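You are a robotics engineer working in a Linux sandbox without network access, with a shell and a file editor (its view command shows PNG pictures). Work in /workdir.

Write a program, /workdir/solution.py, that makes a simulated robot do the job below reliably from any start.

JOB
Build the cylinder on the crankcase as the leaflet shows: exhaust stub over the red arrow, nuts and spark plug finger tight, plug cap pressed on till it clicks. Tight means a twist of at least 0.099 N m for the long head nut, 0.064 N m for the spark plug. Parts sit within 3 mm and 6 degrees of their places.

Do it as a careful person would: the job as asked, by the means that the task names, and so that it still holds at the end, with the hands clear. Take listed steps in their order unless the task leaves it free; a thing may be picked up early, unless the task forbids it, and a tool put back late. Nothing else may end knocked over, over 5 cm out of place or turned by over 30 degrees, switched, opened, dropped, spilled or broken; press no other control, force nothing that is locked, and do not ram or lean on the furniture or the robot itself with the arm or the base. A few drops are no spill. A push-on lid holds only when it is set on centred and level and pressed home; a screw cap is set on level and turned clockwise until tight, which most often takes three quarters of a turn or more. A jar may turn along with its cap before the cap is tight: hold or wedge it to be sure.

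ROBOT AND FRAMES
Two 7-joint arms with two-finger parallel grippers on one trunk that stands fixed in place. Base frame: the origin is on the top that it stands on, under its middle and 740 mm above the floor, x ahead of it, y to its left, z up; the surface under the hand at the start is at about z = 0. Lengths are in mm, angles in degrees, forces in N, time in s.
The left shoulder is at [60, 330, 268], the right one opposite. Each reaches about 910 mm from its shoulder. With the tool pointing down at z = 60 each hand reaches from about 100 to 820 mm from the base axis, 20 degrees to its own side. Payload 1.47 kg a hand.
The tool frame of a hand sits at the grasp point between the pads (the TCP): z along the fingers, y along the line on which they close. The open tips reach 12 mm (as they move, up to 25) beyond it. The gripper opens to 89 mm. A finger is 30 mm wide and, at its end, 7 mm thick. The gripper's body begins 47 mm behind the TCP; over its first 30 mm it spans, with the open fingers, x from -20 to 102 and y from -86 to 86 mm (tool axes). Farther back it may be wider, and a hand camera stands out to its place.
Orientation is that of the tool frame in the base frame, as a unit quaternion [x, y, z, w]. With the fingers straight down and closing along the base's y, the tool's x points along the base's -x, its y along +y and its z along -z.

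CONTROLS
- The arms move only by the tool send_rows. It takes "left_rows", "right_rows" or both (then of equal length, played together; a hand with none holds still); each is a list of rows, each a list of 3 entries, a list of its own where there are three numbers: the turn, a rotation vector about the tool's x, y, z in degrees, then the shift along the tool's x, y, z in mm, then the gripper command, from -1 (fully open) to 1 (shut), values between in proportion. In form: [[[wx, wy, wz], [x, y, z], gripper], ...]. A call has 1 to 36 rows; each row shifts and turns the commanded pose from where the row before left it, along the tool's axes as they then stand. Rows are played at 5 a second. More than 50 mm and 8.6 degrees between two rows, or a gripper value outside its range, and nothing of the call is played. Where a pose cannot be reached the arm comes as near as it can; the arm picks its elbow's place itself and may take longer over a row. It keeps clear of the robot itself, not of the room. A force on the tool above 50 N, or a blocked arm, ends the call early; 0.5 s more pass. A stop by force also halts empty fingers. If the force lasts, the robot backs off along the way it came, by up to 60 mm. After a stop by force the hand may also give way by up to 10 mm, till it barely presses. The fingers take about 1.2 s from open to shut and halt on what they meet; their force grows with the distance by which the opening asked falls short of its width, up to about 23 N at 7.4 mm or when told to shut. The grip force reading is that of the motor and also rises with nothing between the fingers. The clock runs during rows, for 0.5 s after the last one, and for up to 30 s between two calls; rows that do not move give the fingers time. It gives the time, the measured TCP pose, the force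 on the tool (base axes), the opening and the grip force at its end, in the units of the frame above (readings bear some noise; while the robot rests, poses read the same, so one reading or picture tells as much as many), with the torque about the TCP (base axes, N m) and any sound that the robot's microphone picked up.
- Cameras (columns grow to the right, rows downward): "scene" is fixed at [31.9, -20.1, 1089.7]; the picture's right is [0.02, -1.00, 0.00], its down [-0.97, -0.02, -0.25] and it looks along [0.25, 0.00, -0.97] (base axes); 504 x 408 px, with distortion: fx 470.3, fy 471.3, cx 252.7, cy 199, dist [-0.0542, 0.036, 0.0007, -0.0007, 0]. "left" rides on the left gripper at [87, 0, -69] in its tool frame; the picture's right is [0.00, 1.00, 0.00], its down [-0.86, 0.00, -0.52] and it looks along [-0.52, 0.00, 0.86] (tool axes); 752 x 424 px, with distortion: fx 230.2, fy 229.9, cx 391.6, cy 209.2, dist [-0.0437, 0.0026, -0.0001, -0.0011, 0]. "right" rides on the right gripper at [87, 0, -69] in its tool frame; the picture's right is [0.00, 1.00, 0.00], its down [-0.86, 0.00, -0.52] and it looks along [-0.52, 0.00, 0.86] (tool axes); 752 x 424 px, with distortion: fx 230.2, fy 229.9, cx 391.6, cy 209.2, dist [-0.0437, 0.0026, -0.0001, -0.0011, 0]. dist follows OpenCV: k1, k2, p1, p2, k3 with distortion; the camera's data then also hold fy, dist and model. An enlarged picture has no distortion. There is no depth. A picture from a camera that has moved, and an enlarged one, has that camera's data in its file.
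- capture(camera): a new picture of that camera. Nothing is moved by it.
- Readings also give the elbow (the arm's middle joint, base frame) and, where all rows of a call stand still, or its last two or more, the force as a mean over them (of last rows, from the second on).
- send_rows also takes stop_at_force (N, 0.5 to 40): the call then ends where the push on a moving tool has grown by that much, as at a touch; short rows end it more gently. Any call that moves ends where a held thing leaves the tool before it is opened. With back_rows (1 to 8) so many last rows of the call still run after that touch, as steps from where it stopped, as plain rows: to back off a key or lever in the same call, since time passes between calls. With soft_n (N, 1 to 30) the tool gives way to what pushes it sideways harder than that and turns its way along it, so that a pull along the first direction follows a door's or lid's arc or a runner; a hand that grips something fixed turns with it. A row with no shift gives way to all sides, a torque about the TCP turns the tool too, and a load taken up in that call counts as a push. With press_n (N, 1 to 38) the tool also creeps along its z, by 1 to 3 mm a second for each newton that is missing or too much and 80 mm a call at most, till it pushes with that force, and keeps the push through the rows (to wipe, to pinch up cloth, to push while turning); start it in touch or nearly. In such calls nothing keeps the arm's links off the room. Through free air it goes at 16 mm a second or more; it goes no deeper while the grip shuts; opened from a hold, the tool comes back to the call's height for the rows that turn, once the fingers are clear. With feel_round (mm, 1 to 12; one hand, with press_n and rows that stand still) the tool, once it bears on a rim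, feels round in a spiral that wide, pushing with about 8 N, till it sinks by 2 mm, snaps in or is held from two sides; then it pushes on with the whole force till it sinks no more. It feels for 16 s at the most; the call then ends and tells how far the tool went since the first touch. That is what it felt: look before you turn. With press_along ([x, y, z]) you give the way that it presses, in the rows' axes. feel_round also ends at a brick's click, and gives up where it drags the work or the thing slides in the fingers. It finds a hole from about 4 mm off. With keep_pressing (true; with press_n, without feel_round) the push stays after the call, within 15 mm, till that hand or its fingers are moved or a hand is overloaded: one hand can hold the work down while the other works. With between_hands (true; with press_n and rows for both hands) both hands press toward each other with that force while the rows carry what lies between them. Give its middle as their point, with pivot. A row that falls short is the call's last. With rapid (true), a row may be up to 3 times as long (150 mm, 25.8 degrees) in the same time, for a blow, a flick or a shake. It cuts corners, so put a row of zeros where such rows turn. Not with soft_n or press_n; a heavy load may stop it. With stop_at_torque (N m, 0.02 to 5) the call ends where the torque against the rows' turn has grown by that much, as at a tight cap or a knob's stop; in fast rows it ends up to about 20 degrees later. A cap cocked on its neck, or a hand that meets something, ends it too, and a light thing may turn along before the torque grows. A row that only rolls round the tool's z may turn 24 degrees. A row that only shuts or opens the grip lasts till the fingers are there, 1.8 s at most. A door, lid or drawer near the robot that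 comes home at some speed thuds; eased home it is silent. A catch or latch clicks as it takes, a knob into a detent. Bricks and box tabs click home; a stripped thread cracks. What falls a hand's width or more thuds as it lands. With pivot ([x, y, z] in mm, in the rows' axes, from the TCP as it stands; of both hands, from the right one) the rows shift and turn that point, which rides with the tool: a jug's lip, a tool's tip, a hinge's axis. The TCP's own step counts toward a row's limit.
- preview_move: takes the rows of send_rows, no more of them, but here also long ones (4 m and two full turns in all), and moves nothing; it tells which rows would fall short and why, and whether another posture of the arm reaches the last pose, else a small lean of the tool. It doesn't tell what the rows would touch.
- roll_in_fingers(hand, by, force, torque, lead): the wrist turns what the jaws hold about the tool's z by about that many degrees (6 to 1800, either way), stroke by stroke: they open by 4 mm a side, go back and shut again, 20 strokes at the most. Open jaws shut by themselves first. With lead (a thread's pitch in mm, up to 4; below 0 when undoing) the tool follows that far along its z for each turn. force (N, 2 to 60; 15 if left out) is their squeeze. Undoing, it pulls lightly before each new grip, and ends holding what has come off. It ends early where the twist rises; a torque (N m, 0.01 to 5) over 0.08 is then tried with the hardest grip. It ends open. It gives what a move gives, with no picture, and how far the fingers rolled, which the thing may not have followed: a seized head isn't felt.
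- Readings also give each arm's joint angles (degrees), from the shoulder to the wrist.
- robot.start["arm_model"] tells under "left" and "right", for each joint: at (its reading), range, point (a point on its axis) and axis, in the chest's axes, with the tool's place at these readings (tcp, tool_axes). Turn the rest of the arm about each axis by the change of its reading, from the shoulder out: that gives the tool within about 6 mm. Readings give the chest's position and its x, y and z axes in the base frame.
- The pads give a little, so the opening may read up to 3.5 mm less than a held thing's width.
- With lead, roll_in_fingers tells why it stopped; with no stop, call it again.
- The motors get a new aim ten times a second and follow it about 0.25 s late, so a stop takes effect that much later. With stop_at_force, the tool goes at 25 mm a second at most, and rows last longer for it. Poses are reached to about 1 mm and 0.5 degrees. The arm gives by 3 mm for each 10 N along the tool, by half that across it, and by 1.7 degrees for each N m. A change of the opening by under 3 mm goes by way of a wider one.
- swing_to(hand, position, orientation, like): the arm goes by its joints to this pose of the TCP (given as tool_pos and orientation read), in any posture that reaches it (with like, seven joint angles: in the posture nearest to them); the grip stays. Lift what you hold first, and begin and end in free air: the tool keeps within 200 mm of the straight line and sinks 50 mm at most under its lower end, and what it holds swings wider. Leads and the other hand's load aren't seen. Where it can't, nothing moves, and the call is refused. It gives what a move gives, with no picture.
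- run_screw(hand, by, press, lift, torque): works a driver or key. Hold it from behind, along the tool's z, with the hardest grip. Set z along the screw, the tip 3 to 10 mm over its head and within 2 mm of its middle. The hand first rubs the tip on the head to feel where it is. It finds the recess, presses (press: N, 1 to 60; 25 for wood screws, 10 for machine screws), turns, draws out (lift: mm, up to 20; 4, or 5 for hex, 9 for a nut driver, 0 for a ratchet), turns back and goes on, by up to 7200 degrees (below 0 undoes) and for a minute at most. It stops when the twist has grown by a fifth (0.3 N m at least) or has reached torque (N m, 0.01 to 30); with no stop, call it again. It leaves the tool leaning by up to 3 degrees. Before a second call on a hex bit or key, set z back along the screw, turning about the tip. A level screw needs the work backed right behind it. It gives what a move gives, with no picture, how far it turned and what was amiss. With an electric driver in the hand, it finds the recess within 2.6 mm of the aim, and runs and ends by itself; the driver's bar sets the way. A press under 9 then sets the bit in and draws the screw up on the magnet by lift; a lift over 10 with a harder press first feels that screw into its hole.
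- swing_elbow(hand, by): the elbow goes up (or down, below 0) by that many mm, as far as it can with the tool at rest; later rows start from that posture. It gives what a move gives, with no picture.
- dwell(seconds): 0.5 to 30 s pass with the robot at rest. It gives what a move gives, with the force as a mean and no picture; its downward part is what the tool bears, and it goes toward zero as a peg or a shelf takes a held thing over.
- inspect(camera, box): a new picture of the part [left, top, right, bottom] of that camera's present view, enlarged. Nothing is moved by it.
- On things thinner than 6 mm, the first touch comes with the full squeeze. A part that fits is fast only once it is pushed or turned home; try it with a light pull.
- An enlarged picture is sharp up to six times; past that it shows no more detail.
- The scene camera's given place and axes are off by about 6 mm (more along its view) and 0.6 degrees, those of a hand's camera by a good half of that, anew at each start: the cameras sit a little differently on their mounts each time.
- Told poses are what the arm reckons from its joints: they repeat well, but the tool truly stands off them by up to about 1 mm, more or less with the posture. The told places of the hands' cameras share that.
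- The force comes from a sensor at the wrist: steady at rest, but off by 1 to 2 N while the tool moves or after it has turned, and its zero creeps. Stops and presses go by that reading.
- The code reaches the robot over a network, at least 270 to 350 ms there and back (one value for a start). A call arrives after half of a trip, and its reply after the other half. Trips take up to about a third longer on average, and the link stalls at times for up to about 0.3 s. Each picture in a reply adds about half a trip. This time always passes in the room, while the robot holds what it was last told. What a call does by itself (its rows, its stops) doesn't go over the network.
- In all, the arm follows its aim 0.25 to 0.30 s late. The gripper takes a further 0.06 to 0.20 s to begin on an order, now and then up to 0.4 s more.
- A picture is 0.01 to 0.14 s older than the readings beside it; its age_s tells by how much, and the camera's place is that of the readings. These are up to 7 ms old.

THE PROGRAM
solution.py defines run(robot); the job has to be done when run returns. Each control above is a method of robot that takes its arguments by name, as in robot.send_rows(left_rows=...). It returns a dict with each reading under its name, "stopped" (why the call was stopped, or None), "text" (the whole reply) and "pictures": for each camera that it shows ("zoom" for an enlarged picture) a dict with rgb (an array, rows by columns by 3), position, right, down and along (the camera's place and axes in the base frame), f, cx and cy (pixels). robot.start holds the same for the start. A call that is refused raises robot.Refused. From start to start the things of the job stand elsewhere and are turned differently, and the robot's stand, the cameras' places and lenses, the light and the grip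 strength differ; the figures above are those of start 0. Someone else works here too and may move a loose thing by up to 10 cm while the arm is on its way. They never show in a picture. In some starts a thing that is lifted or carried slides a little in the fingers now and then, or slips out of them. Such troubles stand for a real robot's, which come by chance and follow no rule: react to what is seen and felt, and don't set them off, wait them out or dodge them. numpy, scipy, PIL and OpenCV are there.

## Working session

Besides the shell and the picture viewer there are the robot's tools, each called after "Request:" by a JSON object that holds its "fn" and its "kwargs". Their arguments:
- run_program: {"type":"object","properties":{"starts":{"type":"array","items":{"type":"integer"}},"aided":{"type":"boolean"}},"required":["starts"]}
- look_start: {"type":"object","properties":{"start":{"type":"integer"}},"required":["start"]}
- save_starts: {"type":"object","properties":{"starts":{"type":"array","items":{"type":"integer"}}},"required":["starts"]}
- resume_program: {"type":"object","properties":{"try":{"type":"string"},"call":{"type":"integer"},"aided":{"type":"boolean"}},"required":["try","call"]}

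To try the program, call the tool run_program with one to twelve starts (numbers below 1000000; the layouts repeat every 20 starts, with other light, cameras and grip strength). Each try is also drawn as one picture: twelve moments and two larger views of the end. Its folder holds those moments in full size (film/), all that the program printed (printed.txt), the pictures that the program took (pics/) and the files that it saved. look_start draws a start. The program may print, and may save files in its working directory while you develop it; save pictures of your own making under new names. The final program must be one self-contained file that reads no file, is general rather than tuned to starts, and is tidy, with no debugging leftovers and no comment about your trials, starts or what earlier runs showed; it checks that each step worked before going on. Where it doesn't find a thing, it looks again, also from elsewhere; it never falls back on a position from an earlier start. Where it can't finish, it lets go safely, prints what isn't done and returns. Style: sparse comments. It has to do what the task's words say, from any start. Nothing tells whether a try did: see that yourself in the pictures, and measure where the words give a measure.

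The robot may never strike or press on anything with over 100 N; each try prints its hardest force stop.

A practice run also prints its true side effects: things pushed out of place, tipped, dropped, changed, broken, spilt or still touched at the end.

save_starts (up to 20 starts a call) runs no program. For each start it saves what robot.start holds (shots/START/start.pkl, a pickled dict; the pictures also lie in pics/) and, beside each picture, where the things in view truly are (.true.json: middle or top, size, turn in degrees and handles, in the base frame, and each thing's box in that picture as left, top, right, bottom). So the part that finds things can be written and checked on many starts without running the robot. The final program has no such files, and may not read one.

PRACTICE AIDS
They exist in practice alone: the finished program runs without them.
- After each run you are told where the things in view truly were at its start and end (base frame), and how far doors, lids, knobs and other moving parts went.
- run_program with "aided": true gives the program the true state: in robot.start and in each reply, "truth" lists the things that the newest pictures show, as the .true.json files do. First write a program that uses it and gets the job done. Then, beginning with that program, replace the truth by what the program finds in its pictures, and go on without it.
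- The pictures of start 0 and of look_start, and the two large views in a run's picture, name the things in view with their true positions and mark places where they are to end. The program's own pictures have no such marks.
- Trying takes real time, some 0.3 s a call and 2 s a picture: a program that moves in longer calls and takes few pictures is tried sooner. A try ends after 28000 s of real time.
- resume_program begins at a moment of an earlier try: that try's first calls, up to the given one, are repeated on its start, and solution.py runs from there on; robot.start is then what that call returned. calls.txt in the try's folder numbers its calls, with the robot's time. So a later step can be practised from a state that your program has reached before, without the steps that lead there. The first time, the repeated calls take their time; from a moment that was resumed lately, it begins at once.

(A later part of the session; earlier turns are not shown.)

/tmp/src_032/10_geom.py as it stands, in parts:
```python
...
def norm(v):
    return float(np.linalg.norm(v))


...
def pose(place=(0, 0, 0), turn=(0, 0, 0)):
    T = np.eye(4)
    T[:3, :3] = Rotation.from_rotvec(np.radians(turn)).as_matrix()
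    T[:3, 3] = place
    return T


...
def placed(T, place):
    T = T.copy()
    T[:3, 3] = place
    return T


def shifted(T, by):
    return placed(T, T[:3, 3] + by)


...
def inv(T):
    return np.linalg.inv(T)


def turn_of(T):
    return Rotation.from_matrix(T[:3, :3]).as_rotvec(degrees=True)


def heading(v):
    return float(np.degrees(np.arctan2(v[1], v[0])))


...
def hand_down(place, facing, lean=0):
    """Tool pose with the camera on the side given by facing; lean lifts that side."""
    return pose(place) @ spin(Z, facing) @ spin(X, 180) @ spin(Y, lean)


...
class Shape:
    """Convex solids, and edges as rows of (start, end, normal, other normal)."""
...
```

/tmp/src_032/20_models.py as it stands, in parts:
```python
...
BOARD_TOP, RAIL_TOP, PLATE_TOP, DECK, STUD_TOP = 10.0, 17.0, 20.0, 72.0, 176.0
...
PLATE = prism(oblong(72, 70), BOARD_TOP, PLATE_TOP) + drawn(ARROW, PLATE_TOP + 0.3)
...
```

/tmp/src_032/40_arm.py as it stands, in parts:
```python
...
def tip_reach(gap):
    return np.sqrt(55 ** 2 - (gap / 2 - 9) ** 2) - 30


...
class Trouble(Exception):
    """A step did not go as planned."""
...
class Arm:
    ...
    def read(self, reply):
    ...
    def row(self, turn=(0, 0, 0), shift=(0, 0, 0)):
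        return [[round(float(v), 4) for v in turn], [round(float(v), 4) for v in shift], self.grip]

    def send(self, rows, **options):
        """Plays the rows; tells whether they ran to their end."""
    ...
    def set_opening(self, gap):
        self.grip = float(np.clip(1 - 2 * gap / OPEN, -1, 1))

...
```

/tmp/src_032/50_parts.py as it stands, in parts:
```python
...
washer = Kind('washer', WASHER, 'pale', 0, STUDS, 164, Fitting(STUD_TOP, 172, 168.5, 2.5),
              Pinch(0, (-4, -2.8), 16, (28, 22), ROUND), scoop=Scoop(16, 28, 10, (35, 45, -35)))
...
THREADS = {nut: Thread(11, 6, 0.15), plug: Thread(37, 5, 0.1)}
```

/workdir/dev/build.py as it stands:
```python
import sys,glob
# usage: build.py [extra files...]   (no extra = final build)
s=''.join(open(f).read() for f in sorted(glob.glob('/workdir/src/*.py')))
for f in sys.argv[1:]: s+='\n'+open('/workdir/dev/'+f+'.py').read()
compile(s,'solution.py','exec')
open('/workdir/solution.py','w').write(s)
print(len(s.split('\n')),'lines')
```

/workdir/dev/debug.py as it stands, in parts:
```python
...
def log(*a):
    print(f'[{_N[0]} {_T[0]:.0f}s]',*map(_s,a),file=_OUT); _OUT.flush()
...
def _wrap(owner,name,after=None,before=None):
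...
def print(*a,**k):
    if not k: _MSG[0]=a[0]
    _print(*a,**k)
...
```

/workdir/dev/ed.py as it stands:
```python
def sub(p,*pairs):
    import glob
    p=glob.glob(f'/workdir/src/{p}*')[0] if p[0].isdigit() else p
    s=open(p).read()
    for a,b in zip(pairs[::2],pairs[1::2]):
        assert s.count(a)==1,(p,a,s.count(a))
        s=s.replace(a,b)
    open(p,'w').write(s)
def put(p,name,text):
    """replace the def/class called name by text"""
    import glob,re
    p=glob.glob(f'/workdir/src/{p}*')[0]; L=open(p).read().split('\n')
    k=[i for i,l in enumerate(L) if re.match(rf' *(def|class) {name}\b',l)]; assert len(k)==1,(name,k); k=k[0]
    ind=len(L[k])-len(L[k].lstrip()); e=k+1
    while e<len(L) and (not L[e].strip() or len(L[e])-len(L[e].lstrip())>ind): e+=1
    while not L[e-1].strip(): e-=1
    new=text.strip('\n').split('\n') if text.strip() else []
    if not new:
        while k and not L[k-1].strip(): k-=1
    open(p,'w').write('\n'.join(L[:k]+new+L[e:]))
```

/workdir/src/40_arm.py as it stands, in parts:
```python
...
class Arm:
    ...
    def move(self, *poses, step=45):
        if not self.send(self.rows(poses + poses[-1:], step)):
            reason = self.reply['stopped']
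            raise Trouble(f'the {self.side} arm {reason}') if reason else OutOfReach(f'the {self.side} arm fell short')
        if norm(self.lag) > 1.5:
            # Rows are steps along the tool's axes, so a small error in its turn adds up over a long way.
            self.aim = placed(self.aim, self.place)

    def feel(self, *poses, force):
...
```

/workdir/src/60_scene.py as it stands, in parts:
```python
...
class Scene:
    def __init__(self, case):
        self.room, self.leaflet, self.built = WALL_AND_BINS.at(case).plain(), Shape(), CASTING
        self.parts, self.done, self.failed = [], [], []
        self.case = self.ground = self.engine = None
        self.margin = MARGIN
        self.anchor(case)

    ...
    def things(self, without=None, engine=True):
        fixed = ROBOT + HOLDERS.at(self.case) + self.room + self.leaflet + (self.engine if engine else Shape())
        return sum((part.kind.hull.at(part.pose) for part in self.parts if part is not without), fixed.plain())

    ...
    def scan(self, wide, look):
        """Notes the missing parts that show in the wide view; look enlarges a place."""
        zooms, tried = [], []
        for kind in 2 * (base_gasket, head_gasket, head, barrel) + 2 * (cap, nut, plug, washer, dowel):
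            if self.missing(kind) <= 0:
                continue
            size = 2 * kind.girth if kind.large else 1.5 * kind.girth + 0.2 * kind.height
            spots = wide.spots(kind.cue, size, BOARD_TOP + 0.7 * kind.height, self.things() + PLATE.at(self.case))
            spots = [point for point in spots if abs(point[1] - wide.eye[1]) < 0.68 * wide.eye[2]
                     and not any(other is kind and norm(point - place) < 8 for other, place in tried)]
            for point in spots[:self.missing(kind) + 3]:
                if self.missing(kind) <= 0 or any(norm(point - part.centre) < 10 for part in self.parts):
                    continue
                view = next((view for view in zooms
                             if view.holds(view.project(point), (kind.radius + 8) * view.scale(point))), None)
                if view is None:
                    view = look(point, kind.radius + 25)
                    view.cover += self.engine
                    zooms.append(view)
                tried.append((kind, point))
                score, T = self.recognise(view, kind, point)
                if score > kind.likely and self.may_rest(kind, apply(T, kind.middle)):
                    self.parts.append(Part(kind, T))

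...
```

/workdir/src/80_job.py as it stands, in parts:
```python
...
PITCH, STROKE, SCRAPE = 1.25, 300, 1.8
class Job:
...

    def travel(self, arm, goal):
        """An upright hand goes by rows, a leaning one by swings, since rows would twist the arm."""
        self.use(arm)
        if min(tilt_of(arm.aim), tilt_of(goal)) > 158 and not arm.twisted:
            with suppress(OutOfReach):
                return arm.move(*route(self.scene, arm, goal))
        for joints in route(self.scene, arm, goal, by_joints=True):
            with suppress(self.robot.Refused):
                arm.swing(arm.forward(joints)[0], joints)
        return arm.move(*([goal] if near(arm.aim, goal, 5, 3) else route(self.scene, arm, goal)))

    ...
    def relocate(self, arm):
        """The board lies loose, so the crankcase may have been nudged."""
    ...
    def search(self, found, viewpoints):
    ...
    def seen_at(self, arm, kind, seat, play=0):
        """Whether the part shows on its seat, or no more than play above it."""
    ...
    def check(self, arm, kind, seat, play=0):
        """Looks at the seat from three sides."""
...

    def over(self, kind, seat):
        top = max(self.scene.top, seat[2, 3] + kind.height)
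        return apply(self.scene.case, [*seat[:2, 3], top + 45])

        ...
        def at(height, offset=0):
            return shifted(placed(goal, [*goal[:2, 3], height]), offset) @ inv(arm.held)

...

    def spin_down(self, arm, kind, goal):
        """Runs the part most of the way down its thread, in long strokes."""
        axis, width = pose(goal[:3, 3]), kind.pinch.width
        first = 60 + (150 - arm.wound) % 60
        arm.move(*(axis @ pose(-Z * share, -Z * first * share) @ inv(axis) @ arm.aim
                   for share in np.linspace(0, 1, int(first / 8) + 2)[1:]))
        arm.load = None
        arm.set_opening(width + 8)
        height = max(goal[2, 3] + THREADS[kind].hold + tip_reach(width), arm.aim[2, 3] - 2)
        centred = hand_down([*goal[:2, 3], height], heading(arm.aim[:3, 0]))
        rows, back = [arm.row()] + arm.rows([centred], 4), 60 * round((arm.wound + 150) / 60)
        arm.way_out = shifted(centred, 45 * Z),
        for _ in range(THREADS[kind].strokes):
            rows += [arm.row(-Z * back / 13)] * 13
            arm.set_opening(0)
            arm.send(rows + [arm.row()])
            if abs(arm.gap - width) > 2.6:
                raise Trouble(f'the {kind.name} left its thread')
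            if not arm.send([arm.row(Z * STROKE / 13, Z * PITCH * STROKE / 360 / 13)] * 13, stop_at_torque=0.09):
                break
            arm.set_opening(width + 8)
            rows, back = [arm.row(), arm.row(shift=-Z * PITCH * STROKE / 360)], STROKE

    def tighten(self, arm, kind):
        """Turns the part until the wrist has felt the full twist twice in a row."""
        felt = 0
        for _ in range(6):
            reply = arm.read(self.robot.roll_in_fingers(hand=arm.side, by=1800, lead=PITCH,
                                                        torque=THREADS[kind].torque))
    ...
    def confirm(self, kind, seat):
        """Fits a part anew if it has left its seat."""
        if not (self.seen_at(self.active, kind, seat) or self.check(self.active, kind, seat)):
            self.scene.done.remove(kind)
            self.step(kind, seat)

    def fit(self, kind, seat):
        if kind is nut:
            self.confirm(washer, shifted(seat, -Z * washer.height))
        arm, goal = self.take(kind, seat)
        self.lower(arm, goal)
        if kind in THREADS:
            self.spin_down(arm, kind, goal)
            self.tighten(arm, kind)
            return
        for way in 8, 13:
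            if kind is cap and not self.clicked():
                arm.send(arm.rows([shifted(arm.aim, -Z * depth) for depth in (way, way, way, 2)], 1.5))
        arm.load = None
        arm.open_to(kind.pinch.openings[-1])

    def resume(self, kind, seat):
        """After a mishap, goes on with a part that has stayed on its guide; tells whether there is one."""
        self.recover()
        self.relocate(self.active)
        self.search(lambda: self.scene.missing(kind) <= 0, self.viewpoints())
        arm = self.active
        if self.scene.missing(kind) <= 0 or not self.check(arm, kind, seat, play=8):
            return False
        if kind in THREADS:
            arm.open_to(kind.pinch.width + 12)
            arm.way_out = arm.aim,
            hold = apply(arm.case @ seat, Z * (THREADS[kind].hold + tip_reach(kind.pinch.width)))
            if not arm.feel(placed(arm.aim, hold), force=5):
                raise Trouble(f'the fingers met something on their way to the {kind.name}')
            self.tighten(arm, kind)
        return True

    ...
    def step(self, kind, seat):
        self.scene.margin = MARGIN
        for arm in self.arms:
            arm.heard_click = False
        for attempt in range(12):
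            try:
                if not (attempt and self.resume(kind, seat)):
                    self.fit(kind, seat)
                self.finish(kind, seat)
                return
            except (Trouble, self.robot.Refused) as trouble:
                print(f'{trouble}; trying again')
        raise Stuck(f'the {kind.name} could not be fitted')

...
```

```bash
cd /workdir && cat > dev/thr2.py <<'E'
import re,glob,sys,numpy as np
np.set_printoptions(precision=1,suppress=True)
R=[]
for d in sorted(sum((glob.glob(f'runs/{r}_start*') for r in sys.argv[1:]),[])):
    st=None
    for l in open(d+'/out.txt'):
        m=re.search(r' plan (\w+) fit .*-> \[(.*?)\]',l)
        if m: side=m[1][0]; goal=np.array(m[2].split(),float)
        if ' == ' in l: kind=l.split('== ')[1][:4]
        if 'feel_round' in l: F=np.array(re.findall(r'\[([-\d., ]+)\]',l)[-1].split(','),float)
        if ' lowered' in l and kind in('nut ','spar'):
            p=np.array(re.search(r'lowered \[(.*?)\]',l)[1].split(),float)[:2]; p-=29*np.round(p/29); st=dict(s=0,t=0,p=p,e=None)
        if st is None: continue
        if 'settle' in l: st['s']+=1
        if 'roll_in_fingers' in l and st['e'] is None:
            p,f=[np.array(x.split(','),float) for x in re.findall(r'\[([-\d., ]+)\]',l)[-2:]]; st['e']=(p-goal)[:2]
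        if ' check' in l and st['e'] is not None:
            c=np.array(re.findall(r'\[(.*?)\]',l)[1].split(),float)[:2]
            t=re.search(r'TRUE d\[(.*?)\]',l)
            R.append((st['s'],d[-3:],kind,side,st['p'],F[:2],st['e'],c,np.array(t[1].split(),float)[:2] if t else '')); st=None
R.sort(key=lambda r:-r[0])
for r in R[:22]: print(*r)
for lo,hi in (0,0),(1,99):
    S=[r for r in R if lo<=r[0]<=hi]; print(len(S),[np.round(np.median([np.hypot(*r[k]) for r in S]),2) for k in (4,5,6,7)])
E
python3 dev/thr2.py 032 027
```

```text
12 280 nut  l [-0.2  1.3] [-0.7  0.7] [0.4 0.1] [-0.1 -0. ] [0.4 0. ]
10 233 nut  l [ 0.  -0.2] [ 0.8 -5.5] [0.3 2.1] [-0.6  2.3] [0.8 2. ]
9 228 nut  r [ 1.3 -1. ] [-4.9  1.2] [ 0.7 -0.5] [-0.  -0.8] [ 1.4 -1. ]
9 286 spar r [1.9 1.2] [-6.2 -4.9] [1.4 0.1] [0.5 0.2] [ 2.1 -0.7]
7 292 spar r [-1.3  0.5] [0.2 0.9] [-0.2  0.5] [0.9 0.9] [0.3 0.8]
6 220 nut  r [1.6 3.4] [0.7 0.1] [ 1.4 -0.6] [ 0.5 -1.6] [ 0.8 -0.8]
6 235 nut  r [1.4 0.9] [1.6 4.8] [ 0.1 -1.1] [-0.7 -1.5] [-0.4 -1. ]
6 236 nut  r [-1.9 -0.9] [-0.1  0. ] [-0.2  0.6] [0.5 0.3] [0.4 0.1]
6 289 nut  r [1.  1.1] [-0.4 -0.2] [ 0.4 -0.7] [-0.5 -1.6] [ 0.6 -1.8]
5 284 nut  r [ 1.2 -2.1] [0.3 0.6] [-0.2 -0.6] [-0.   0.1] [-1.3 -0.4]
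4 284 nut  l [-1.1  2.3] [0.1 0.2] [1.5 0.8] [1.5 0.5] [0.9 1. ]
4 286 nut  r [1.9 0.7] [ 0.  -0.1] [ 0.6 -2.3] [-0.5 -2.5] [ 1.1 -3.1]
3 286 nut  r [ 2.9 -0.4] [0.2 0.5] [ 0.6 -1.2] [-0.2 -1. ] [ 1.  -1.6]
2 227 nut  r [-1.7 -1.4] [-0.5  0. ] [-0.7  0.3] [0.3 0.6] [-1.9  0.6]
2 290 spar r [0.1 2.4] [-2.4 -6.9] [0.6 0.7] [ 0.2 -0.3] [-0.   0.4]
2 294 nut  r [-1.4  0.3] [-0.3  0.4] [-0.4  0.2] [0.1 0.2] [-0.6 -0.2]
2 298 nut  r [ 0.8 -0.4] [ 0.1 -4. ] [0.1 0.1] [-0.7  0.3] [-0.3  0.6]
2 298 nut  l [-0.8  0.9] [0.3 0.1] [0.1 0.1] [ 0.3 -0.3] [0.6 0.2]
1 221 nut  r [-1.8  0.6] [0.  0.4] [-0.3  0.4] [ 0.4 -0.1] [0.3 0.5]
1 228 spar r [ 1.  -0.4] [2.5 2.3] [-0.6 -0.1] [-1.2  0.2] [-0.2 -0.7]
1 233 nut  l [ 0.6 -0.3] [0.5 1.5] [-0.2 -0.4] [-0.8 -0.2] [0.8 0. ]
1 285 nut  r [-1.7 -2.8] [0.7 0.3] [-0.8 -0.1] [0.3 0.5] [-1.2  0.4]
93 [np.float64(0.98), np.float64(0.61), np.float64(0.58), np.float64(0.54)]
22 [np.float64(1.78), np.float64(0.73), np.float64(0.78), np.float64(0.78)]
```

```bash
cd /workdir && cat > /tmp/p.py <<'E'
exec(open('dev/ed.py').read())
put('80','spin_down','''
    def spin_down(self, arm, kind, goal):
        """Runs the part most of the way down its thread, in long strokes."""
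        axis, width = pose(goal[:3, 3]), kind.pinch.width
        first = 60 + (150 - arm.wound) % 60
        arm.send(arm.rows([axis @ pose(-Z * share, -Z * first * share) @ inv(axis) @ arm.aim
                           for share in np.linspace(0, 1, int(first / 8) + 2)[1:]]))
        arm.load = None
        arm.set_opening(width + 8)
        height = max(goal[2, 3] + THREADS[kind].hold + tip_reach(width), arm.aim[2, 3] - 2)
        centred = hand_down([*goal[:2, 3], height], heading(arm.aim[:3, 0]))
        arm.way_out = shifted(centred, 45 * Z),
        back = 60 * round((arm.wound + 150) / 60)
        if not arm.send([arm.row()] + arm.rows([centred], 4) + [arm.row(-Z * back / 13)] * 13):
            raise Trouble(f'the hand could not be centred on the {kind.name}')
        centred = arm.aim
        arm.true_up(1)
        rows = arm.rows([centred])
        for _ in range(THREADS[kind].strokes):
            arm.set_opening(0)
            arm.send(rows + [arm.row()])
            if abs(arm.gap - width) > 2.6:
                raise Trouble(f'the {kind.name} left its thread')
            if not arm.send([arm.row(Z * STROKE / 13, Z * PITCH * STROKE / 360 / 13)] * 13, stop_at_torque=0.09):
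                break
            arm.set_opening(width + 8)
            rows = [arm.row(), arm.row(shift=-Z * PITCH * STROKE / 360)] + [arm.row(-Z * STROKE / 13)] * 13
''')
sub('40','''        if norm(self.lag) > 1.5:
            # Rows are steps along the tool's axes, so a small error in its turn adds up over a long way.
            self.aim = placed(self.aim, self.place)
''','''        self.true_up(1.5)

    def true_up(self, tolerance):
        """Rows are steps from the last aim, so small errors add up."""
        if norm(self.lag) > tolerance:
            self.aim = placed(self.aim, self.place)
''')
sub('80','''    def over(self, kind, seat):''','''    def seated(self, kind, seat):
        arm = self.active
        if self.seen_at(arm, kind, seat):
            return True
        self.relocate(arm)
        return self.check(arm, kind, seat)

    def over(self, kind, seat):''',
'''        if not (self.seen_at(self.active, kind, seat) or self.check(self.active, kind, seat)):
            self.scene.done''','''        if not self.seated(kind, seat):
            self.scene.done''',
'''        if not (self.seen_at(self.active, kind, seat) or self.check(self.active, kind, seat)):
            raise''','''        if not self.seated(kind, seat):
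            raise''',
'''        if kind is nut:
            self.confirm(washer, shifted(seat, -Z * washer.height))
        arm, goal''','''        arm, goal''',
'''            try:
                if not (attempt and''','''            try:
                if kind is nut and not attempt:
                    self.confirm(washer, shifted(seat, -Z * washer.height))
                if not (attempt and''',
'''        self.relocate(self.active)
        self.search(''','''        self.relocate(self.active)
        self.scene.awaited = kind.hull.at(shifted(seat, 4 * Z))
        self.search(''')
sub('60','''        self.parts, self.done, self.failed = [], [], []
''','''        self.parts, self.done, self.failed, self.awaited = [], [], [], Shape()
''',
'''            spots = wide.spots(kind.cue, size, BOARD_TOP + 0.7 * kind.height, self.things() + PLATE.at(self.case))
''','''            known = self.things() + (PLATE + self.awaited).at(self.case)
            spots = wide.spots(kind.cue, size, BOARD_TOP + 0.7 * kind.height, known)
''')
E
python3 /tmp/p.py; grep -n -A8 "def mask" src/30_vision.py; grep -n "rec nut" runs/032_start286/out.txt | tail -12 | cut -c1-200; grep -n -B1 -A4 "relocate" runs/032_start286/out.txt | cut -c1-220
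```

```text
51:    def mask(self, shape, margin=0):
52-        mask = np.zeros(self.rgb.shape[:2], np.uint8)
53-        for corners, _, _ in shape.solids:
54-            if ((corners - self.eye) @ self.camera[:3, 2]).min() > 5:
55-                cv2.fillConvexPoly(mask, cv2.convexHull(np.int32(self.project(corners).round())), 1)
56-        return cv2.dilate(mask, np.ones((2 * int(margin) + 1,) * 2, np.uint8)) > 0
57-
58-    def spots(self, cue, size, height, known):
59-        """Places at that height where a patch of the cue stands alone, the clearest first."""
140:[228 566s]  rec nut v58 [ 223.8 -221.4   20. ] 0.84 [ 224.1 -221.3   10. ] y17 t0.0 TRUE d[-1.1  0.3 -0. ] y-104 t0 0.2s
155:[263 712s]  rec nut v62 [ 333.5 -263.6   20. ] 0.85 [ 333.6 -263.5   10. ] y33 t0.0 TRUE d[ 0.4 -0.5  0. ] y-87 t0 0.3s
179:[313 933s]  rec nut v73 [416.  60.  24.] 0.33 [402.2  66.9  16.5] y55 t89.3 az-35 TRUE d[-81.4 -52.2 159.4] y46 t0 0.5s
183:[324 960s]  rec nut v77 [322. -56.  24.] 0.49 [318.8 -49.6  10. ] y46 t0.0 TRUE d[ 10.2  58.6 156. ] y46 t0 0.4s
190:[333 982s]  rec nut v82 [318.8 -49.6  20. ] 0.0 [321.2 -44.4  10. ] y58 t0.0 TRUE d[  7.8  53.4 156. ] y46 t0 0.6s
191:[335 985s]  rec nut v83 [318.8 -49.6  20. ] 0.0 [310.7 -69.2  28.8] y29 t0.0 TRUE d[ 18.3  78.2 137.2] y46 t0 0.8s
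192:[337 990s]  rec nut v84 [318.8 -49.6  20. ] 0.0 [314.7 -42.2  10. ] y33 t0.0 TRUE d[ 14.3  51.2 156. ] y46 t0 0.8s
197:[354 1029s]  rec nut v89 [322. -56.  24.] 0.0 None  0.4s
199:[357 1034s]  rec nut v91 [412. -34.  24.] 0.43 [408.8 -39.9  16.6] y171 t91.4 az82 TRUE d[-81.2  39.  159.6] y46 t0 0.5s
204:[370 1066s]  rec nut v96 [414.  60.  24.] 0.0 None  0.5s
215:[385 1120s]  rec nut v102 [ 434.4 -273.1   20. ] 0.87 [ 433.8 -273.6   10. ] y41 t0.0 TRUE d[ 1.2 -0.4 -0. ] y-20 t0 0.3s
232:[413 1286s]  rec nut v106 [ 391.7 -310.1   20. ] 0.84 [ 390.8 -310.7   10. ] y-6 t0.0 TRUE d[ 1.2 -0.3 -0. ] y174 t0 0.3s
174-[294 888s] RECOVER the nut is not on its seat; trying again [327.5  11.9 230.7] y-178 t179.8 21.2 [  35.1   -7.1   16.2  124.1    2.1   62.6 -131.9]
175:[296 892s]  relocate v68 [77. 77. 77. 20.] [299.4  39.5   0. ] y-0 t0.0 [298.8  40.9   0. ] y0 t0.0 1.1s
176-[298 898s] scan v69 missing [('nut', 1)] 0.1s
177-[304 914s] scan v70 missing [('nut', 1)] 0.1s
178-[310 929s] scan v71 missing [('nut', 1)] 0.1s
179-[313 933s]  rec nut v73 [416.  60.  24.] 0.33 [402.2  66.9  16.5] y55 t89.3 az-35 TRUE d[-81.4 -52.2 159.4] y46 t0 0.5s
--
193-[337 990s] RECOVER the nut is not where it was seen; trying again [393.3 -52.8 116.5] y-74 t159.8 az106 26.4 [ 31.4  31.1  25.6  94.8 -19.5  77.4 -10.5]
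194:[339 994s]  relocate v85 [73. 73. 74. 63.] [300.9  38.9   0. ] y-1 t0.0 [301.4  38.7   0. ] y-1 t0.0 0.9s
195-[341 1000s] scan v86 missing [('nut', 1)] 0.1s
196-[347 1014s] scan v87 missing [('nut', 1)] 0.1s
197-[354 1029s]  rec nut v89 [322. -56.  24.] 0.0 None  0.4s
198-[354 1029s] scan v88 missing [('nut', 1)] 0.5s
```

```bash
cd /workdir && grep -h " relocate" runs/03[12]_start*/out.txt runs/027*/out.txt | cut -c1-130 | head -40; for d in runs/032_start*; do awk '/ == /{k=$4} / check /{if($5=="False") printf "%s:%s ", k,$6}' $d/out.txt; echo; done
```

```text
[47 103s]  relocate v23 [78. 78. 78. 63.] [250.4 -10.7   0. ] y0 t0.0 [250.6 -10.    0. ] y0 t0.0 0.4s
[276 726s]  relocate v65 [79. 79. 79. 75.] [249.7 -11.3   0. ] y0 t0.0 [249.5 -11.    0. ] y-0 t0.0 1.2s
[261 679s]  relocate v63 [76. 76. 76. 75.] [299.9 -10.3   0. ] y0 t0.0 [299.8 -10.3   0. ] y0 t0.0 0.8s
[298 896s]  relocate v69 [73. 71. 73. 34.] [301.1  90.6   0. ] y0 t0.0 [300.1  90.    0. ] y0 t0.0 1.3s
[47 102s]  relocate v23 [79. 79. 78. 81.] [251.3  -9.5   0. ] y-0 t0.0 [251.3  -9.5   0. ] y-0 t0.0 0.3s
[296 892s]  relocate v68 [77. 77. 77. 20.] [299.4  39.5   0. ] y-0 t0.0 [298.8  40.9   0. ] y0 t0.0 1.1s
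[339 994s]  relocate v85 [73. 73. 74. 63.] [300.9  38.9   0. ] y-1 t0.0 [301.4  38.7   0. ] y-1 t0.0 0.9s
[125 276s]  relocate v37 [81. 81. 81. 78.] [250.6  -9.9   0. ] y0 t0.0 [250.7  -9.8   0. ] y0 t0.0 0.4s
[63 134s]  relocate v26 [77. 77. 77. 75.] [299.1  40.3   0. ] y-0 t0.0 [299.3  40.4   0. ] y-0 t0.0 0.3s
[62 139s]  relocate v26 [80. 80. 80. 78.] [249.2 -11.1   0. ] y-0 t0.0 [249.2 -10.9   0. ] y-0 t0.0 0.4s
[351 969s]  relocate v71 [83. 83. 83. 68.] [249.1 -11.1   0. ] y-0 t0.0 [249.2 -10.9   0. ] y-0 t0.0 1.0s
[430 1293s]  relocate v81 [79. 79. 78. 44.] [249.6 -13.2   0. ] y-1 t0.0 [249.1 -11.1   0. ] y-0 t0.0 0.9s
[463 1374s]  relocate v84 [79. 84. 79. 72.] [249.4 -13.5   0. ] y-1 t0.0 [249.6 -13.2   0. ] y-1 t0.0 1.1s
[545 1618s]  relocate v93 [78. 78. 78. 75.] [249.4 -13.3   0. ] y-1 t0.0 [249.4 -13.5   0. ] y-1 t0.0 1.1s
[570 1732s]  relocate v98 [83. 83. 83. 82.] [249.5 -13.5   0. ] y-1 t0.0 [249.4 -13.5   0. ] y-1 t0.0 0.9s
[636 1893s]  relocate v103 [77. 77. 77. 76.] [249.5 -13.4   0. ] y-1 t0.0 [249.4 -13.5   0. ] y-1 t0.0 1.0s
[700 2041s]  relocate v108 [79. 78. 80. 76.] [249.3 -13.3   0. ] y-1 t0.0 [249.4 -13.5   0. ] y-1 t0.0 1.0s
[794 2334s]  relocate v117 [77. 77. 77. 77.] [249.4 -13.5   0. ] y-1 t0.0 [249.4 -13.5   0. ] y-1 t0.0 1.3s
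[858 2485s]  relocate v122 [78. 78. 77. 71.] [249.5 -13.1   0. ] y-1 t0.0 [249.4 -13.5   0. ] y-1 t0.0 1.1s
[63 154s]  relocate v25 [78. 78. 78. 76.] [300.7 -60.6   0. ] y-0 t0.0 [300.8 -60.5   0. ] y-0 t0.0 0.3s
[151 374s]  relocate v41 [71. 71. 71. 66.] [299.6 -59.5  -0. ] y0 t0.0 [299.2 -59.5   0. ] y0 t0.0 0.4s
[115 264s]  relocate v35 [80. 80. 79. 79.] [302.   39.6   0. ] y-0 t0.0 [301.7  39.5   0. ] y-0 t0.0 0.5s
[67 153s]  relocate v27 [77. 77. 77. 71.] [251.5  -9.8   0. ] y-0 t0.0 [251.3 -10.1   0. ] y-0 t0.0 0.3s
[76 177s]  relocate v31 [77. 77. 77. 74.] [251.2  -9.9   0. ] y-0 t0.0 [251.3 -10.1   0. ] y-0 t0.0 0.4s
[471 1445s]  relocate v92 [76. 76. 76. 58.] [249.2  -9.3   0. ] y1 t0.0 [249.5  -8.8   0. ] y0 t0.0 1.0s
[156 368s]  relocate v42 [70. 70. 70. 68.] [299.1  40.    0. ] y-0 t0.0 [299.3  40.3   0. ] y-0 t0.0 0.4s
[498 1469s]  relocate v103 [70. 70. 70. 54.] [300.7  40.1   0. ] y-0 t0.0 [300.3  39.6   0. ] y0 t0.0 1.1s
[44 96s]  relocate v23 [74. 74. 74. 71.] [300.2 -59.2   0. ] y0 t0.0 [300.4 -58.9   0. ] y0 t0.0 0.3s
base:0.87 
base:0.56 

base:0.88 
base:0.6 nut:0.69 nut:0.71 nut:0.75 nut:0.83 nut:0.47 nut:0.25 nut:0.29 

nut:0.0 nut:0.41 nut:0.0 
base:0.53 base:0.91 
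base:0.86 base:0.94 
nut:0.0 
base:0.87 
base:0.86 base:0.93 
```

```bash
cd /workdir && cat > /tmp/p.py <<'E'
exec(open('dev/ed.py').read())
put('80','seated','''
    def seated(self, kind, seat):
        seen = self.seen_at(self.active, kind, seat)
        if kind in THREADS or not seen:
            self.relocate(self.active)
        return seen or self.check(self.active, kind, seat)
''')
E
python3 /tmp/p.py
cat >> dev/debug.py <<'E'
_wrap(Arm,'true_up',None,lambda a,t:t==1 and log(' trueup',a.lag,turn_of(a.aim@inv(a.tool))))
E
cat dev/all.sh; (sh dev/all.sh > /tmp/all3.txt 2>&1); diff <(cut -c1-150 /tmp/all2.txt) <(cut -c1-150 /tmp/all3.txt) | head -60
```

```text
cd /workdir; (python3 dev/mock.py 0 1 2 3 4 5 6 7 8 9 > /tmp/m1.txt 2>&1 & python3 dev/mock.py 10 11 12 13 14 15 16 17 18 19 > /tmp/m2.txt 2>&1; wait; cat /tmp/m1.txt /tmp/m2.txt | sed 's/no hand can get at the/NOGRASP/g; s/wash://g; s/dowe:/d:/g; s/gask:/g:/g; s/nut:/n:/g')
1,20c1,46
< 0 sim 992 cpu 46 d:r8 d:r33 g:r29 barr:r1 g:l1 head:r5 l3 l9 l16 l23 n:l0 n:l27 n:lstand35/62 n:l5 n:rstand24/42 n:r2 plug:l1 cap:l7 []
< 1 sim 907 cpu 36 d:r8 d:rstand20/44 d:r8 g:r16 barr:r4 g:l1 head:r0 l11 l17 l24 l58 n:l19 n:l14 n:l17 n:r1 plug:r3 cap:r0 []
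< 2 sim 973 cpu 47 d:r20 d:l36 g:r22 barr:r1 g:l1 head:r5 r12 l13 l20 l29 n:l9 n:l9 n:r0 n:rstand37/65 n:r4 plug:r3 cap:rstand20/58 cap:r0 []
< 3 sim 946 cpu 52 d:r8 d:r9 g:l49 barr:l1 g:l1 head:r16 r5 r4 r10 l13 n:r6 n:r1 n:r4 n:rstand50/28 n:r1 plug:r3 cap:l18 []
< 4 sim 881 cpu 43 d:r8 d:r8 g:l49 barr:l2 g:l1 head:r19 r0 r0 r11 l11 n:l7 n:l1 n:l3 n:l23 plug:l2 cap:r0 []
< 5 sim 989 cpu 66 d:r8 d:rstand30/52 d:r8 g:r28 barr:r7 g:l1 head:r7 l7 l13 l20 l27 n:lstand19/51 n:l0 n:l12 n:l19 n:rstand19/53 n:r0 plug:l11 cap:r0 [
< 6 sim 907 cpu 43 d:l19 d:l8 g:r28 barr:r2 g:l1 head:r12 r0 r10 l10 l17 n:l13 n:r7 n:r1 n:r3 plug:r3 cap:r0 []
< 7 sim 1021 cpu 67 d:r27 d:l15 g:r28 barr:r8 g:l1 head:r11 r0 r10 l10 l17 n:l9 n:l11 n:r0 n:rstand50/45 n:r4 plug:rstand35/55 plug:r0 cap:r0 []
< 8 sim 952 cpu 65 d:rstand19/68 d:r8 d:l9 g:r22 barr:r1 g:l1 head:r7 l3 l9 l16 l23 n:l38 n:l1 n:l14 n:rstand19/48 n:r0 plug:r3 cap:r6 []
< 9 sim 1054 cpu 59 d:r12 d:r8 g:r28 barr:r5 g:l1 head:l10 l0 l3 l10 l22 n:l20 n:r0 n:rstand50/25 n:r4 n:rstand50/35 n:r0 plug:r38 cap:rshift35/81 cap:r
< 10 sim 873 cpu 30 d:r9 d:r41 g:r28 barr:r12 g:l1 head:l5 l4 l7 l14 l21 n:l5 n:l29 n:l16 n:r6 plug:r3 cap:l21 []
< 11 sim 993 cpu 50 d:l30 d:l8 g:r28 barr:r8 g:l1 head:r12 r0 r10 l11 l22 n:r28 n:r3 n:r6 n:rshift19/107 n:rstand35/17 n:r0 plug:l20 cap:l13 []
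< 12 sim 895 cpu 26 d:r8 d:r8 g:r22 barr:r1 g:l1 head:r4 l3 l9 l16 l28 n:l4 n:l12 n:l10 n:l2 plug:r0 cap:l30 []
< 13 sim 989 cpu 52 d:r27 d:r11 g:r28 barr:r13 g:l1 head:r14 r5 r14 l13 l20 n:l4 n:l2 n:l12 n:r0 plug:r8 cap:lshift18/95 cap:lstand35/5 cap:l4 []
< 14 sim 869 cpu 43 d:r34 d:r8 g:r22 barr:r2 g:l1 head:l1 l3 l9 l16 l29 n:l10 n:l2 n:l16 n:r2 plug:l23 cap:l0 []
< 15 sim 915 cpu 48 d:r47 d:l28 g:r28 barr:r10 g:l1 head:r11 r4 r10 l14 l21 n:l7 n:l1 n:l10 n:r7 plug:r2 cap:r5 []
< 16 sim 1044 cpu 97 d:rstand37/60 d:r8 d:lstand20/101 d:l9 g:r23 barr:r6 g:l1 head:r5 l17 l22 l28 l33 n:l9 n:l8 n:l51 n:r0 plug:r3 cap:rshift0/86 cap:r
< 17 sim 999 cpu 58 d:r8 d:l52 g:r29 barr:r8 g:l1 head:r11 r0 r10 l10 l17 n:l0 n:l1 n:r6 n:l38 plug:lshift0/73 plug:lstand35/1 plug:l1 cap:l0 []
< 18 sim 893 cpu 43 d:r8 d:r8 g:r28 barr:r8 g:l1 head:r12 r4 r10 l14 l21 n:l0 n:l2 n:r11 n:l9 plug:l9 cap:l0 []
< 19 sim 949 cpu 92 d:r14 d:r8 g:r16 barr:r0 g:l1 head:r0 l9 l16 l23 l54 n:l13 n:l7 n:r18 cap:rstand20/53 n:rstand30/31 n:r2 plug:r9 cap:r0 []
---
> Traceback (most recent call last):
>   File "/workdir/dev/mock.py", line 76, in <module>
>     for n in map(int,sys.argv[1:]): trial(n,len(sys.argv)==2)
>                                     ~~~~~^^^^^^^^^^^^^^^^^^^^
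>   File "/workdir/dev/mock.py", line 70, in trial
>     j.finish(k,seat)
>     ~~~~~~~~^^^^^^^^
>   File "/workdir/src/80_job.py", line 514, in finish
>     if not self.seated(kind, seat):
>            ~~~~~~~~~~~^^^^^^^^^^^^
>   File "/workdir/src/80_job.py", line 221, in seated
>     self.relocate(self.active)
>     ~~~~~~~~~~~~~^^^^^^^^^^^^^
>   File "/workdir/src/80_job.py", line 98, in relocate
>     view, shape = arm.look(apply(arm.case, 105 * Z), 105), PLATE + self.scene.built
>                   ~~~~~~~~^^^^^^^^^^^^^^^^^^^^^^^^^^^^^^^
>   File "/workdir/src/40_arm.py", line 264, in look
>     return self.picture(np.r_[middle - half, middle + half])
>            ~~~~~~~~~~~~^^^^^^^^^^^^^^^^^^^^^^^^^^^^^^^^^^^^^
>   File "/workdir/src/40_arm.py", line 250, in picture
>     zoom = self.robot.inspect(camera=self.side, box=[int(round(v)) for v in frame])['pictures']['zoom']
>            ^^^^^^^^^^^^^^^^^^
> AttributeError: 'Mock' object has no attribute 'inspect'
> Traceback (most recent call last):
>   File "/workdir/dev/mock.py", line 76, in <module>
>     for n in map(int,sys.argv[1:]): trial(n,len(sys.argv)==2)
>                                     ~~~~~^^^^^^^^^^^^^^^^^^^^
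>   File "/workdir/dev/mock.py", line 70, in trial
>     j.finish(k,seat)
>     ~~~~~~~~^^^^^^^^
>   File "/workdir/src/80_job.py", line 514, in finish
>     if not self.seated(kind, seat):
>            ~~~~~~~~~~~^^^^^^^^^^^^
>   File "/workdir/src/80_job.py", line 221, in seated
>     self.relocate(self.active)
>     ~~~~~~~~~~~~~^^^^^^^^^^^^^
>   File "/workdir/src/80_job.py", line 98, in relocate
>     view, shape = arm.look(apply(arm.case, 105 * Z), 105), PLATE + self.scene.built
```

```bash
cd /workdir && cat src/70_plan.py
```

```text
# Choosing grasps and ways.

ABOVE_ALL = 88.0
Plan = namedtuple('Plan', 'cost arm grip way goal')


def way_in(T, gap):
    """From above all loose things to T: along the fingers, and at last as steeply as the robot's body allows."""
    fingers, body = hand_points(gap, 10)
    rise, steep = max(ABOVE_ALL - apply(T, np.vstack([fingers, body]))[:, 2].min(), 50), -T[2, 2]

    def lifted(height, back):
        return shifted(T, Z * (height - back * steep) - back * T[:3, 2])

    slant = max((0, 9, 18), key=lambda back: ROBOT.clearance(apply(lifted(15, back), fingers), 4))
    return lifted(rise, slant + ((rise - 15) / steep if steep > 0.68 else 45)), lifted(15, slant), T


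def free_posture(scene, arm, T, ease=1):
    joints = arm.posture(T, ease)
    tall = MAST + scene.engine + scene.leaflet + scene.room
    return None if joints is None or tall.clearance(arm.limbs(joints), 60) < 55 else joints


def risk(scene, things, arm, grip, way):
    """Zero for a way with room to spare; endless for one that collides or is out of reach."""
    fingers, body = hand_points(grip.opening)
    pads, knuckles = (apply(way[-1], points) for points in hand_points(grip.width))
    floor, bulk = scene.ground.clearance(pads), scene.ground.clearance(knuckles)
    side, strain = min(things.clearance(pads), scene.ground.side_clearance(pads, 6) + 3), 0
    for T in stepped(way[::-1], 18, 90):
        tips = apply(T, fingers)
        side = min(side, things.clearance(tips, 6), scene.ground.side_clearance(tips, 6))
        bulk = min(bulk, things.clearance(apply(T, body)))
        if floor < -0.3 or side < scene.margin or bulk < scene.margin + 1.3:
            return np.inf
    for T in way[0], way[-1]:
        joints = free_posture(scene, arm, T, 0.2)
        if joints is None:
            return np.inf
        strain = max(strain, 60 * (1 - arm.ease(joints)) + 2 * max(0, joints[3] - 164))
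    return 10 * max(0, 1 - floor) + 4 * max(0, 5 - side) + 20 * max(0, 3 - side) + 15 - bulk + strain


def effort(arm, A, B):
    roll = arm.roll(B)
    return abs(roll - arm.roll(A)) / 40 + max(0, abs(roll) - 135) / 5


def seat_for(scene, arm, kind, seat, held, start):
    """The easiest of the turns in which the held part may go on its seat."""
    body, options = hand_points(kind.pinch.width)[1], []
    for yaw in range(0, 360, kind.period if kind.large else 15):
        goal = arm.case @ seat @ spin(Z, yaw)
        T = placed(goal, [*goal[:2, 3], kind.fitting.end]) @ inv(held)
        if kind not in THREADS or arm.roll(T) > -30:
            crowding = 0 if kind.large else 3 * (6 - scene.engine.clearance(apply(T, body), 6))
            options.append((effort(arm, start, T) + crowding, goal, T))
    options.sort(key=lambda option: option[0])
    return next(((cost, goal) for cost, goal, T in options if arm.posture(T, 1) is not None), (np.inf, None))


def can_stand_up(scene, things, arm, kind, T):
    width, point = kind.lying.width, apply(T, kind.lying.station * Z) - 4 * Z
    hand = pinching(point, heading(T[:3, 2]), -30, width, -15)
    return risk(scene, things, arm, Grip(None, width, width + 14, 0, 'stand'), way_in(hand, width + 14)) < 30


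def spot_for(scene, things, arm, part, grip, spots):
    """Where and how to put the part down, so that it can be taken better."""
    best, start = (np.inf, None), part.pose @ grip.hand
    if grip.use == 'shift':
        attitude = part.pose
    else:
        attitude = spin(X, 180 * (grip.hand[2, 2] > 0))
    attitude = part.kind.centred(attitude, 0)
    foot = apply(attitude, part.kind.shape.corners())[:, 2].min()
    pads, body = (apply(attitude @ grip.hand, points)[:, 2].min() for points in hand_points(grip.width))
    drop = 1 if part.kind.thin else max(0, foot - pads + 1, foot - body + 5)
    if drop > (12 if part.kind.reversible else 3) or (not part.kind.reversible and attitude[2, 2] < -0.9):
        return best
    for rank, spot in enumerate(sorted(spots, key=lambda place: arm.outward * place[1] < -220)):
        goals = [placed(scene.case, spot + Z * (drop - foot)) @ spin(Z, yaw) @ attitude
                 for yaw in range(0, 360, 90 if part.kind.period == 90 else 30)]
        if grip.use == 'shift':
            costs = [abs(wrap(heading(T[:3, 2]) - heading(spot - arm.shoulder))) / 5 for T in goals]
        else:
            costs = [effort(arm, start, T @ grip.hand) for T in goals]
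        for k in np.argsort(costs):
            cost = costs[k] + rank + drop
            if cost < best[0]:
                cost += risk(scene, things, arm, grip, way_in(goals[k] @ grip.hand, grip.opening)) / 2
            if cost < best[0] and (grip.use != 'shift' or can_stand_up(scene, things, arm, part.kind, goals[k])):
                best = cost, goals[k]
        if best[0] < np.inf:
            break
    return best


def plan_grasp(scene, arms, active, part, seat, changeover):
    """The best way to take the part, for its seat or, without one, to a free place."""
    things, options, places = scene.things(part), [], {}
    for grip in part.kind.grips(part.pose):
        T = part.pose @ grip.hand
        for arm in arms:
            cost = effort(arm, arm.aim, T) if arm is active else effort(arm, arm.lookout, T) + changeover
            cost += max(0, -arm.outward * T[1, 3] - 120) / 8
            cost += sum(penalty for tried, U, penalty in scene.failed if tried is arm and near(T, U, 15, 20))
            options.append((cost + grip.cost, arm, grip, T))
    best, spots = Plan(np.inf, *[None] * 4), None
    for cost, arm, grip, T in sorted(options, key=lambda option: option[0]):
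        if cost + (5 if grip.use == 'fit' else 15) >= best.cost:
            continue
        way = way_in(T, grip.opening)
        cost += risk(scene, things, arm, grip, way)
        if cost >= best.cost:
            continue
        if grip.use == 'fit' and seat is not None:
            more, goal = seat_for(scene, arm, part.kind, seat, inv(grip.hand), T)
        else:
            key = arm.side, grip.use, round(grip.hand[2, 2], 2), round(abs(grip.hand[2, 3] - part.kind.height / 2))
            if places.get(key) == np.inf:
                continue
            spots = spots or scene.free_spots(part)
            more, goal = spot_for(scene, things, arm, part, grip, spots)
            places[key] = more
        if cost + more < best.cost:
            best = Plan(cost + more, arm, grip, way, goal)
    if best.arm is None:
        raise HemmedIn(f'no hand can get at the {part.kind.name}')
    return best


def side_steps(scene, arm):
    """Poses beside the present one for a second look, the best first."""
    things, hand, steps = scene.things(), np.vstack(hand_points(round(arm.gap), 10)), []
    for lift, way in product((0, 50), (70, -70, 40, -40)):
        T = shifted(arm.aim @ pose(Y * way), Z * lift)
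        room = things.clearance(apply(T, hand), 40)
        if room > 8 and free_posture(scene, arm, T, 0.2) is not None:
            steps.append((lift / 2 - room - abs(way) / 2, T))
    return [T for _, T in sorted(steps, key=lambda step: step[0])[:2]]


def joint_steps(postures, size):
    """The postures with more between them; at size one the hand goes some 20 mm from each to the next."""
    step = size * np.array([2, 2, 2, 2, 5, 5, 9])
    return [joints for a, b in zip(postures, postures[1:]) if np.abs(b - a).max() > 0.05
            for joints in np.linspace(a, b, int(np.abs((b - a) / step).max()) + 2)[1:]]


def route(scene, arm, goal, by_joints=False):
    """The lowest clear way from where the hand is to the goal, as poses or as postures."""
    things = scene.things() + scene.ground
    points = np.vstack(hand_points(round(arm.gap), 10) + hand_points(round(OPEN * (1 - arm.grip) / 2), 10))
    if arm.load:
        points = np.vstack([points, apply(arm.held, arm.load.kind.skin)])
    ends = [(arm.aim[:3, 3], things.clearance(apply(arm.aim, points))),
            (goal[:3, 3], max(0, things.clearance(apply(goal, points))))]

    def raised(T, floor, pull):
        inward = unit([330 - T[0, 3], arm.outward * 100 - T[1, 3], 0])
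        return shifted(T, Z * max(0, floor - apply(T, points)[:, 2].min()) + pull * inward)

    def shortfall(T):
        need = min(15, *(room - 1 + 0.1 * norm(T[:3, 3] - place) for place, room in ends))
        return need - things.clearance(apply(T, points))

    fallback = 9, None
    for pulls in (0, 0), (0, 90), (90, 0), (90, 90), (170, 170):
        for floor in ABOVE_ALL, 140, scene.top + 20, 270:
            arc = arm.arc(raised(arm.aim, floor, pulls[0]), raised(goal, floor, pulls[1]))
            arc = [raised(T, floor - 3, 0) for T in arc]
            postures = [free_posture(scene, arm, T, 0) for T in arc[:-1:3] + arc[-1:] + [goal] * by_joints]
            if any(joints is None for joints in postures):
                continue
            if by_joints:
                way = joint_steps([arm.joints, *postures], 16)
                passed = (arm.forward(joints)[0] for joints in joint_steps([arm.joints, *postures], 1))
            else:
                way = [arc[0], *arc, arc[-1], goal]
                passed = stepped([arm.aim, *way], 23, 9)
            worst = 0
            for T in passed:
                worst = max(worst, shortfall(T))
                if worst >= fallback[0]:
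                    break
            if worst <= 0:
                return way
            if worst < fallback[0]:
                fallback = worst, way
    if fallback[1] is None:
        raise OutOfReach(f'there is no clear way for the {arm.side} arm')
    return fallback[1]
```

```bash
cd /workdir && sed -n 40,76p dev/mock.py | cut -c1-220
```

```text
                k=arm.load.kind; fl={nut:173,plug:147.6,cap:169.3}.get(k,k.seats[0][2,3])
                if (T@arm.held)[2,3]<fl: T=shifted(T,Z*(fl-(T@arm.held)[2,3])); stop='touch'; break
        gap=OPEN*(1-g)/2
        s.put(arm,T,max(s.width or 0,gap) if gap<max(1,min(s.width or 0,arm.gap+.1)) else gap)
        return s.st|dict(stopped=stop,text='heard: snap')
    def dwell(s,**k): return s.st|dict(stopped=None,text='')
    def preview_move(s,**k): s.t+=.4; return dict(text='every row is in reach')
    def swing_to(s,hand,position,orientation,like):
        T=pose(position); T[:3,:3]=Rotation.from_quat(orientation).as_matrix(); s.put(s.job.arms[hand=='right'],T,j=np.array(like)); s.t+=2; return s.st|dict(stopped=None,text='')
    def roll_in_fingers(s,hand,**k):
        s.t+=15; s.st[hand+'_finger_gap']=21; return s.st|dict(stopped='torque asked',text='')
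def trial(n,verbose):
    r=Mock(n); j=r.job=Job(r); j.scene=layout(n)
    for a in j.arms: a.case=j.scene.case
    j.arms[0].swing(j.arms[0].lookout); j.use(j.arms[1]); out=[]
    j.search=lambda *a:None; j.examine=lambda a,p:None; j.gauge_hold=lambda a:None; j.check=lambda *a:True; cnt=[]; j.seen_at=lambda *a:True
    g=j.grasp
    def grasp(part,plan):
        r.width=plan.grip.width; T=plan.way[-1]
        out.append(f'{part.kind.name.split()[-1][:4]}:{plan.arm.side[0]}{"" if plan.grip.use=="fit" else plan.grip.use+"%d"%(180-tilt_of(T))+"/"}{plan.cost:.0f}')
        if verbose: print(part.kind.name,plan.arm.side,plan.grip.use,round(plan.cost),ps(T),'->',ps(plan.goal@plan.grip.hand),f'roll {plan.arm.roll(T):.0f} {plan.arm.roll(plan.goal@plan.grip.hand):.0f} t={r.t:.0f}')
        g(part,plan)
    j.grasp=grasp; t=time.time()
    for k in STEPS:
        for seat in k.seats:
            if not j.scene.loose(k): j.scene.add(k,seat); continue
            try:
                j.scene.margin=MARGIN
                try: j.fit(k,seat)
                except HemmedIn: out.append('H'); j.fit(k,seat)
                j.finish(k,seat)
            except Trouble as e:
                out.append(f'!!{e}'); j.active.load=None; j.scene.add(k,seat)
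    j.rise()
    print(n,f'sim {r.t:.0f} cpu {time.time()-t:.0f}',' '.join(out),r.notes[:3],flush=True)
if __name__=='__main__':
    for n in map(int,sys.argv[1:]): trial(n,len(sys.argv)==2)
```

```bash
cd /workdir && sed -i 's/j.check=lambda \*a:True;/j.check=lambda *a:True; j.relocate=lambda arm:j.travel(arm, hand_down(apply(arm.case, 280 * Z), heading(arm.case[:3, 3] - arm.shoulder)));/' dev/mock.py && (sh dev/all.sh > /tmp/all3.txt 2>&1); awk '{print $1,$3,$5,$NF}' /tmp/all3.txt | tr '\n' ';'; grep -c '!!' /tmp/all3.txt; grep '!!\| H ' /tmp/all3.txt
```

```text
0 1006 56 [];1 926 44 [];2 986 48 [];3 964 39 [];4 901 40 [];5 1007 44 [];6 926 31 [];7 1037 45 [];8 973 50 [];9 1073 45 [];10 892 34 [];11 1012 69 [];12 914 36 [];13 1006 40 [];14 887 33 [];15 934 37 [];16 1063 69 [];17 999 40 [];18 888 30 [];19 968 62 [];0
```

```bash
cd /workdir && python3 dev/build.py debug limit && rm -rf /tmp/src_033 && cp -r src /tmp/src_033 && df -h /workdir | tail -1
```

```text
2017 lines
/dev/vda        252G  7.8G   74G  10% /
```

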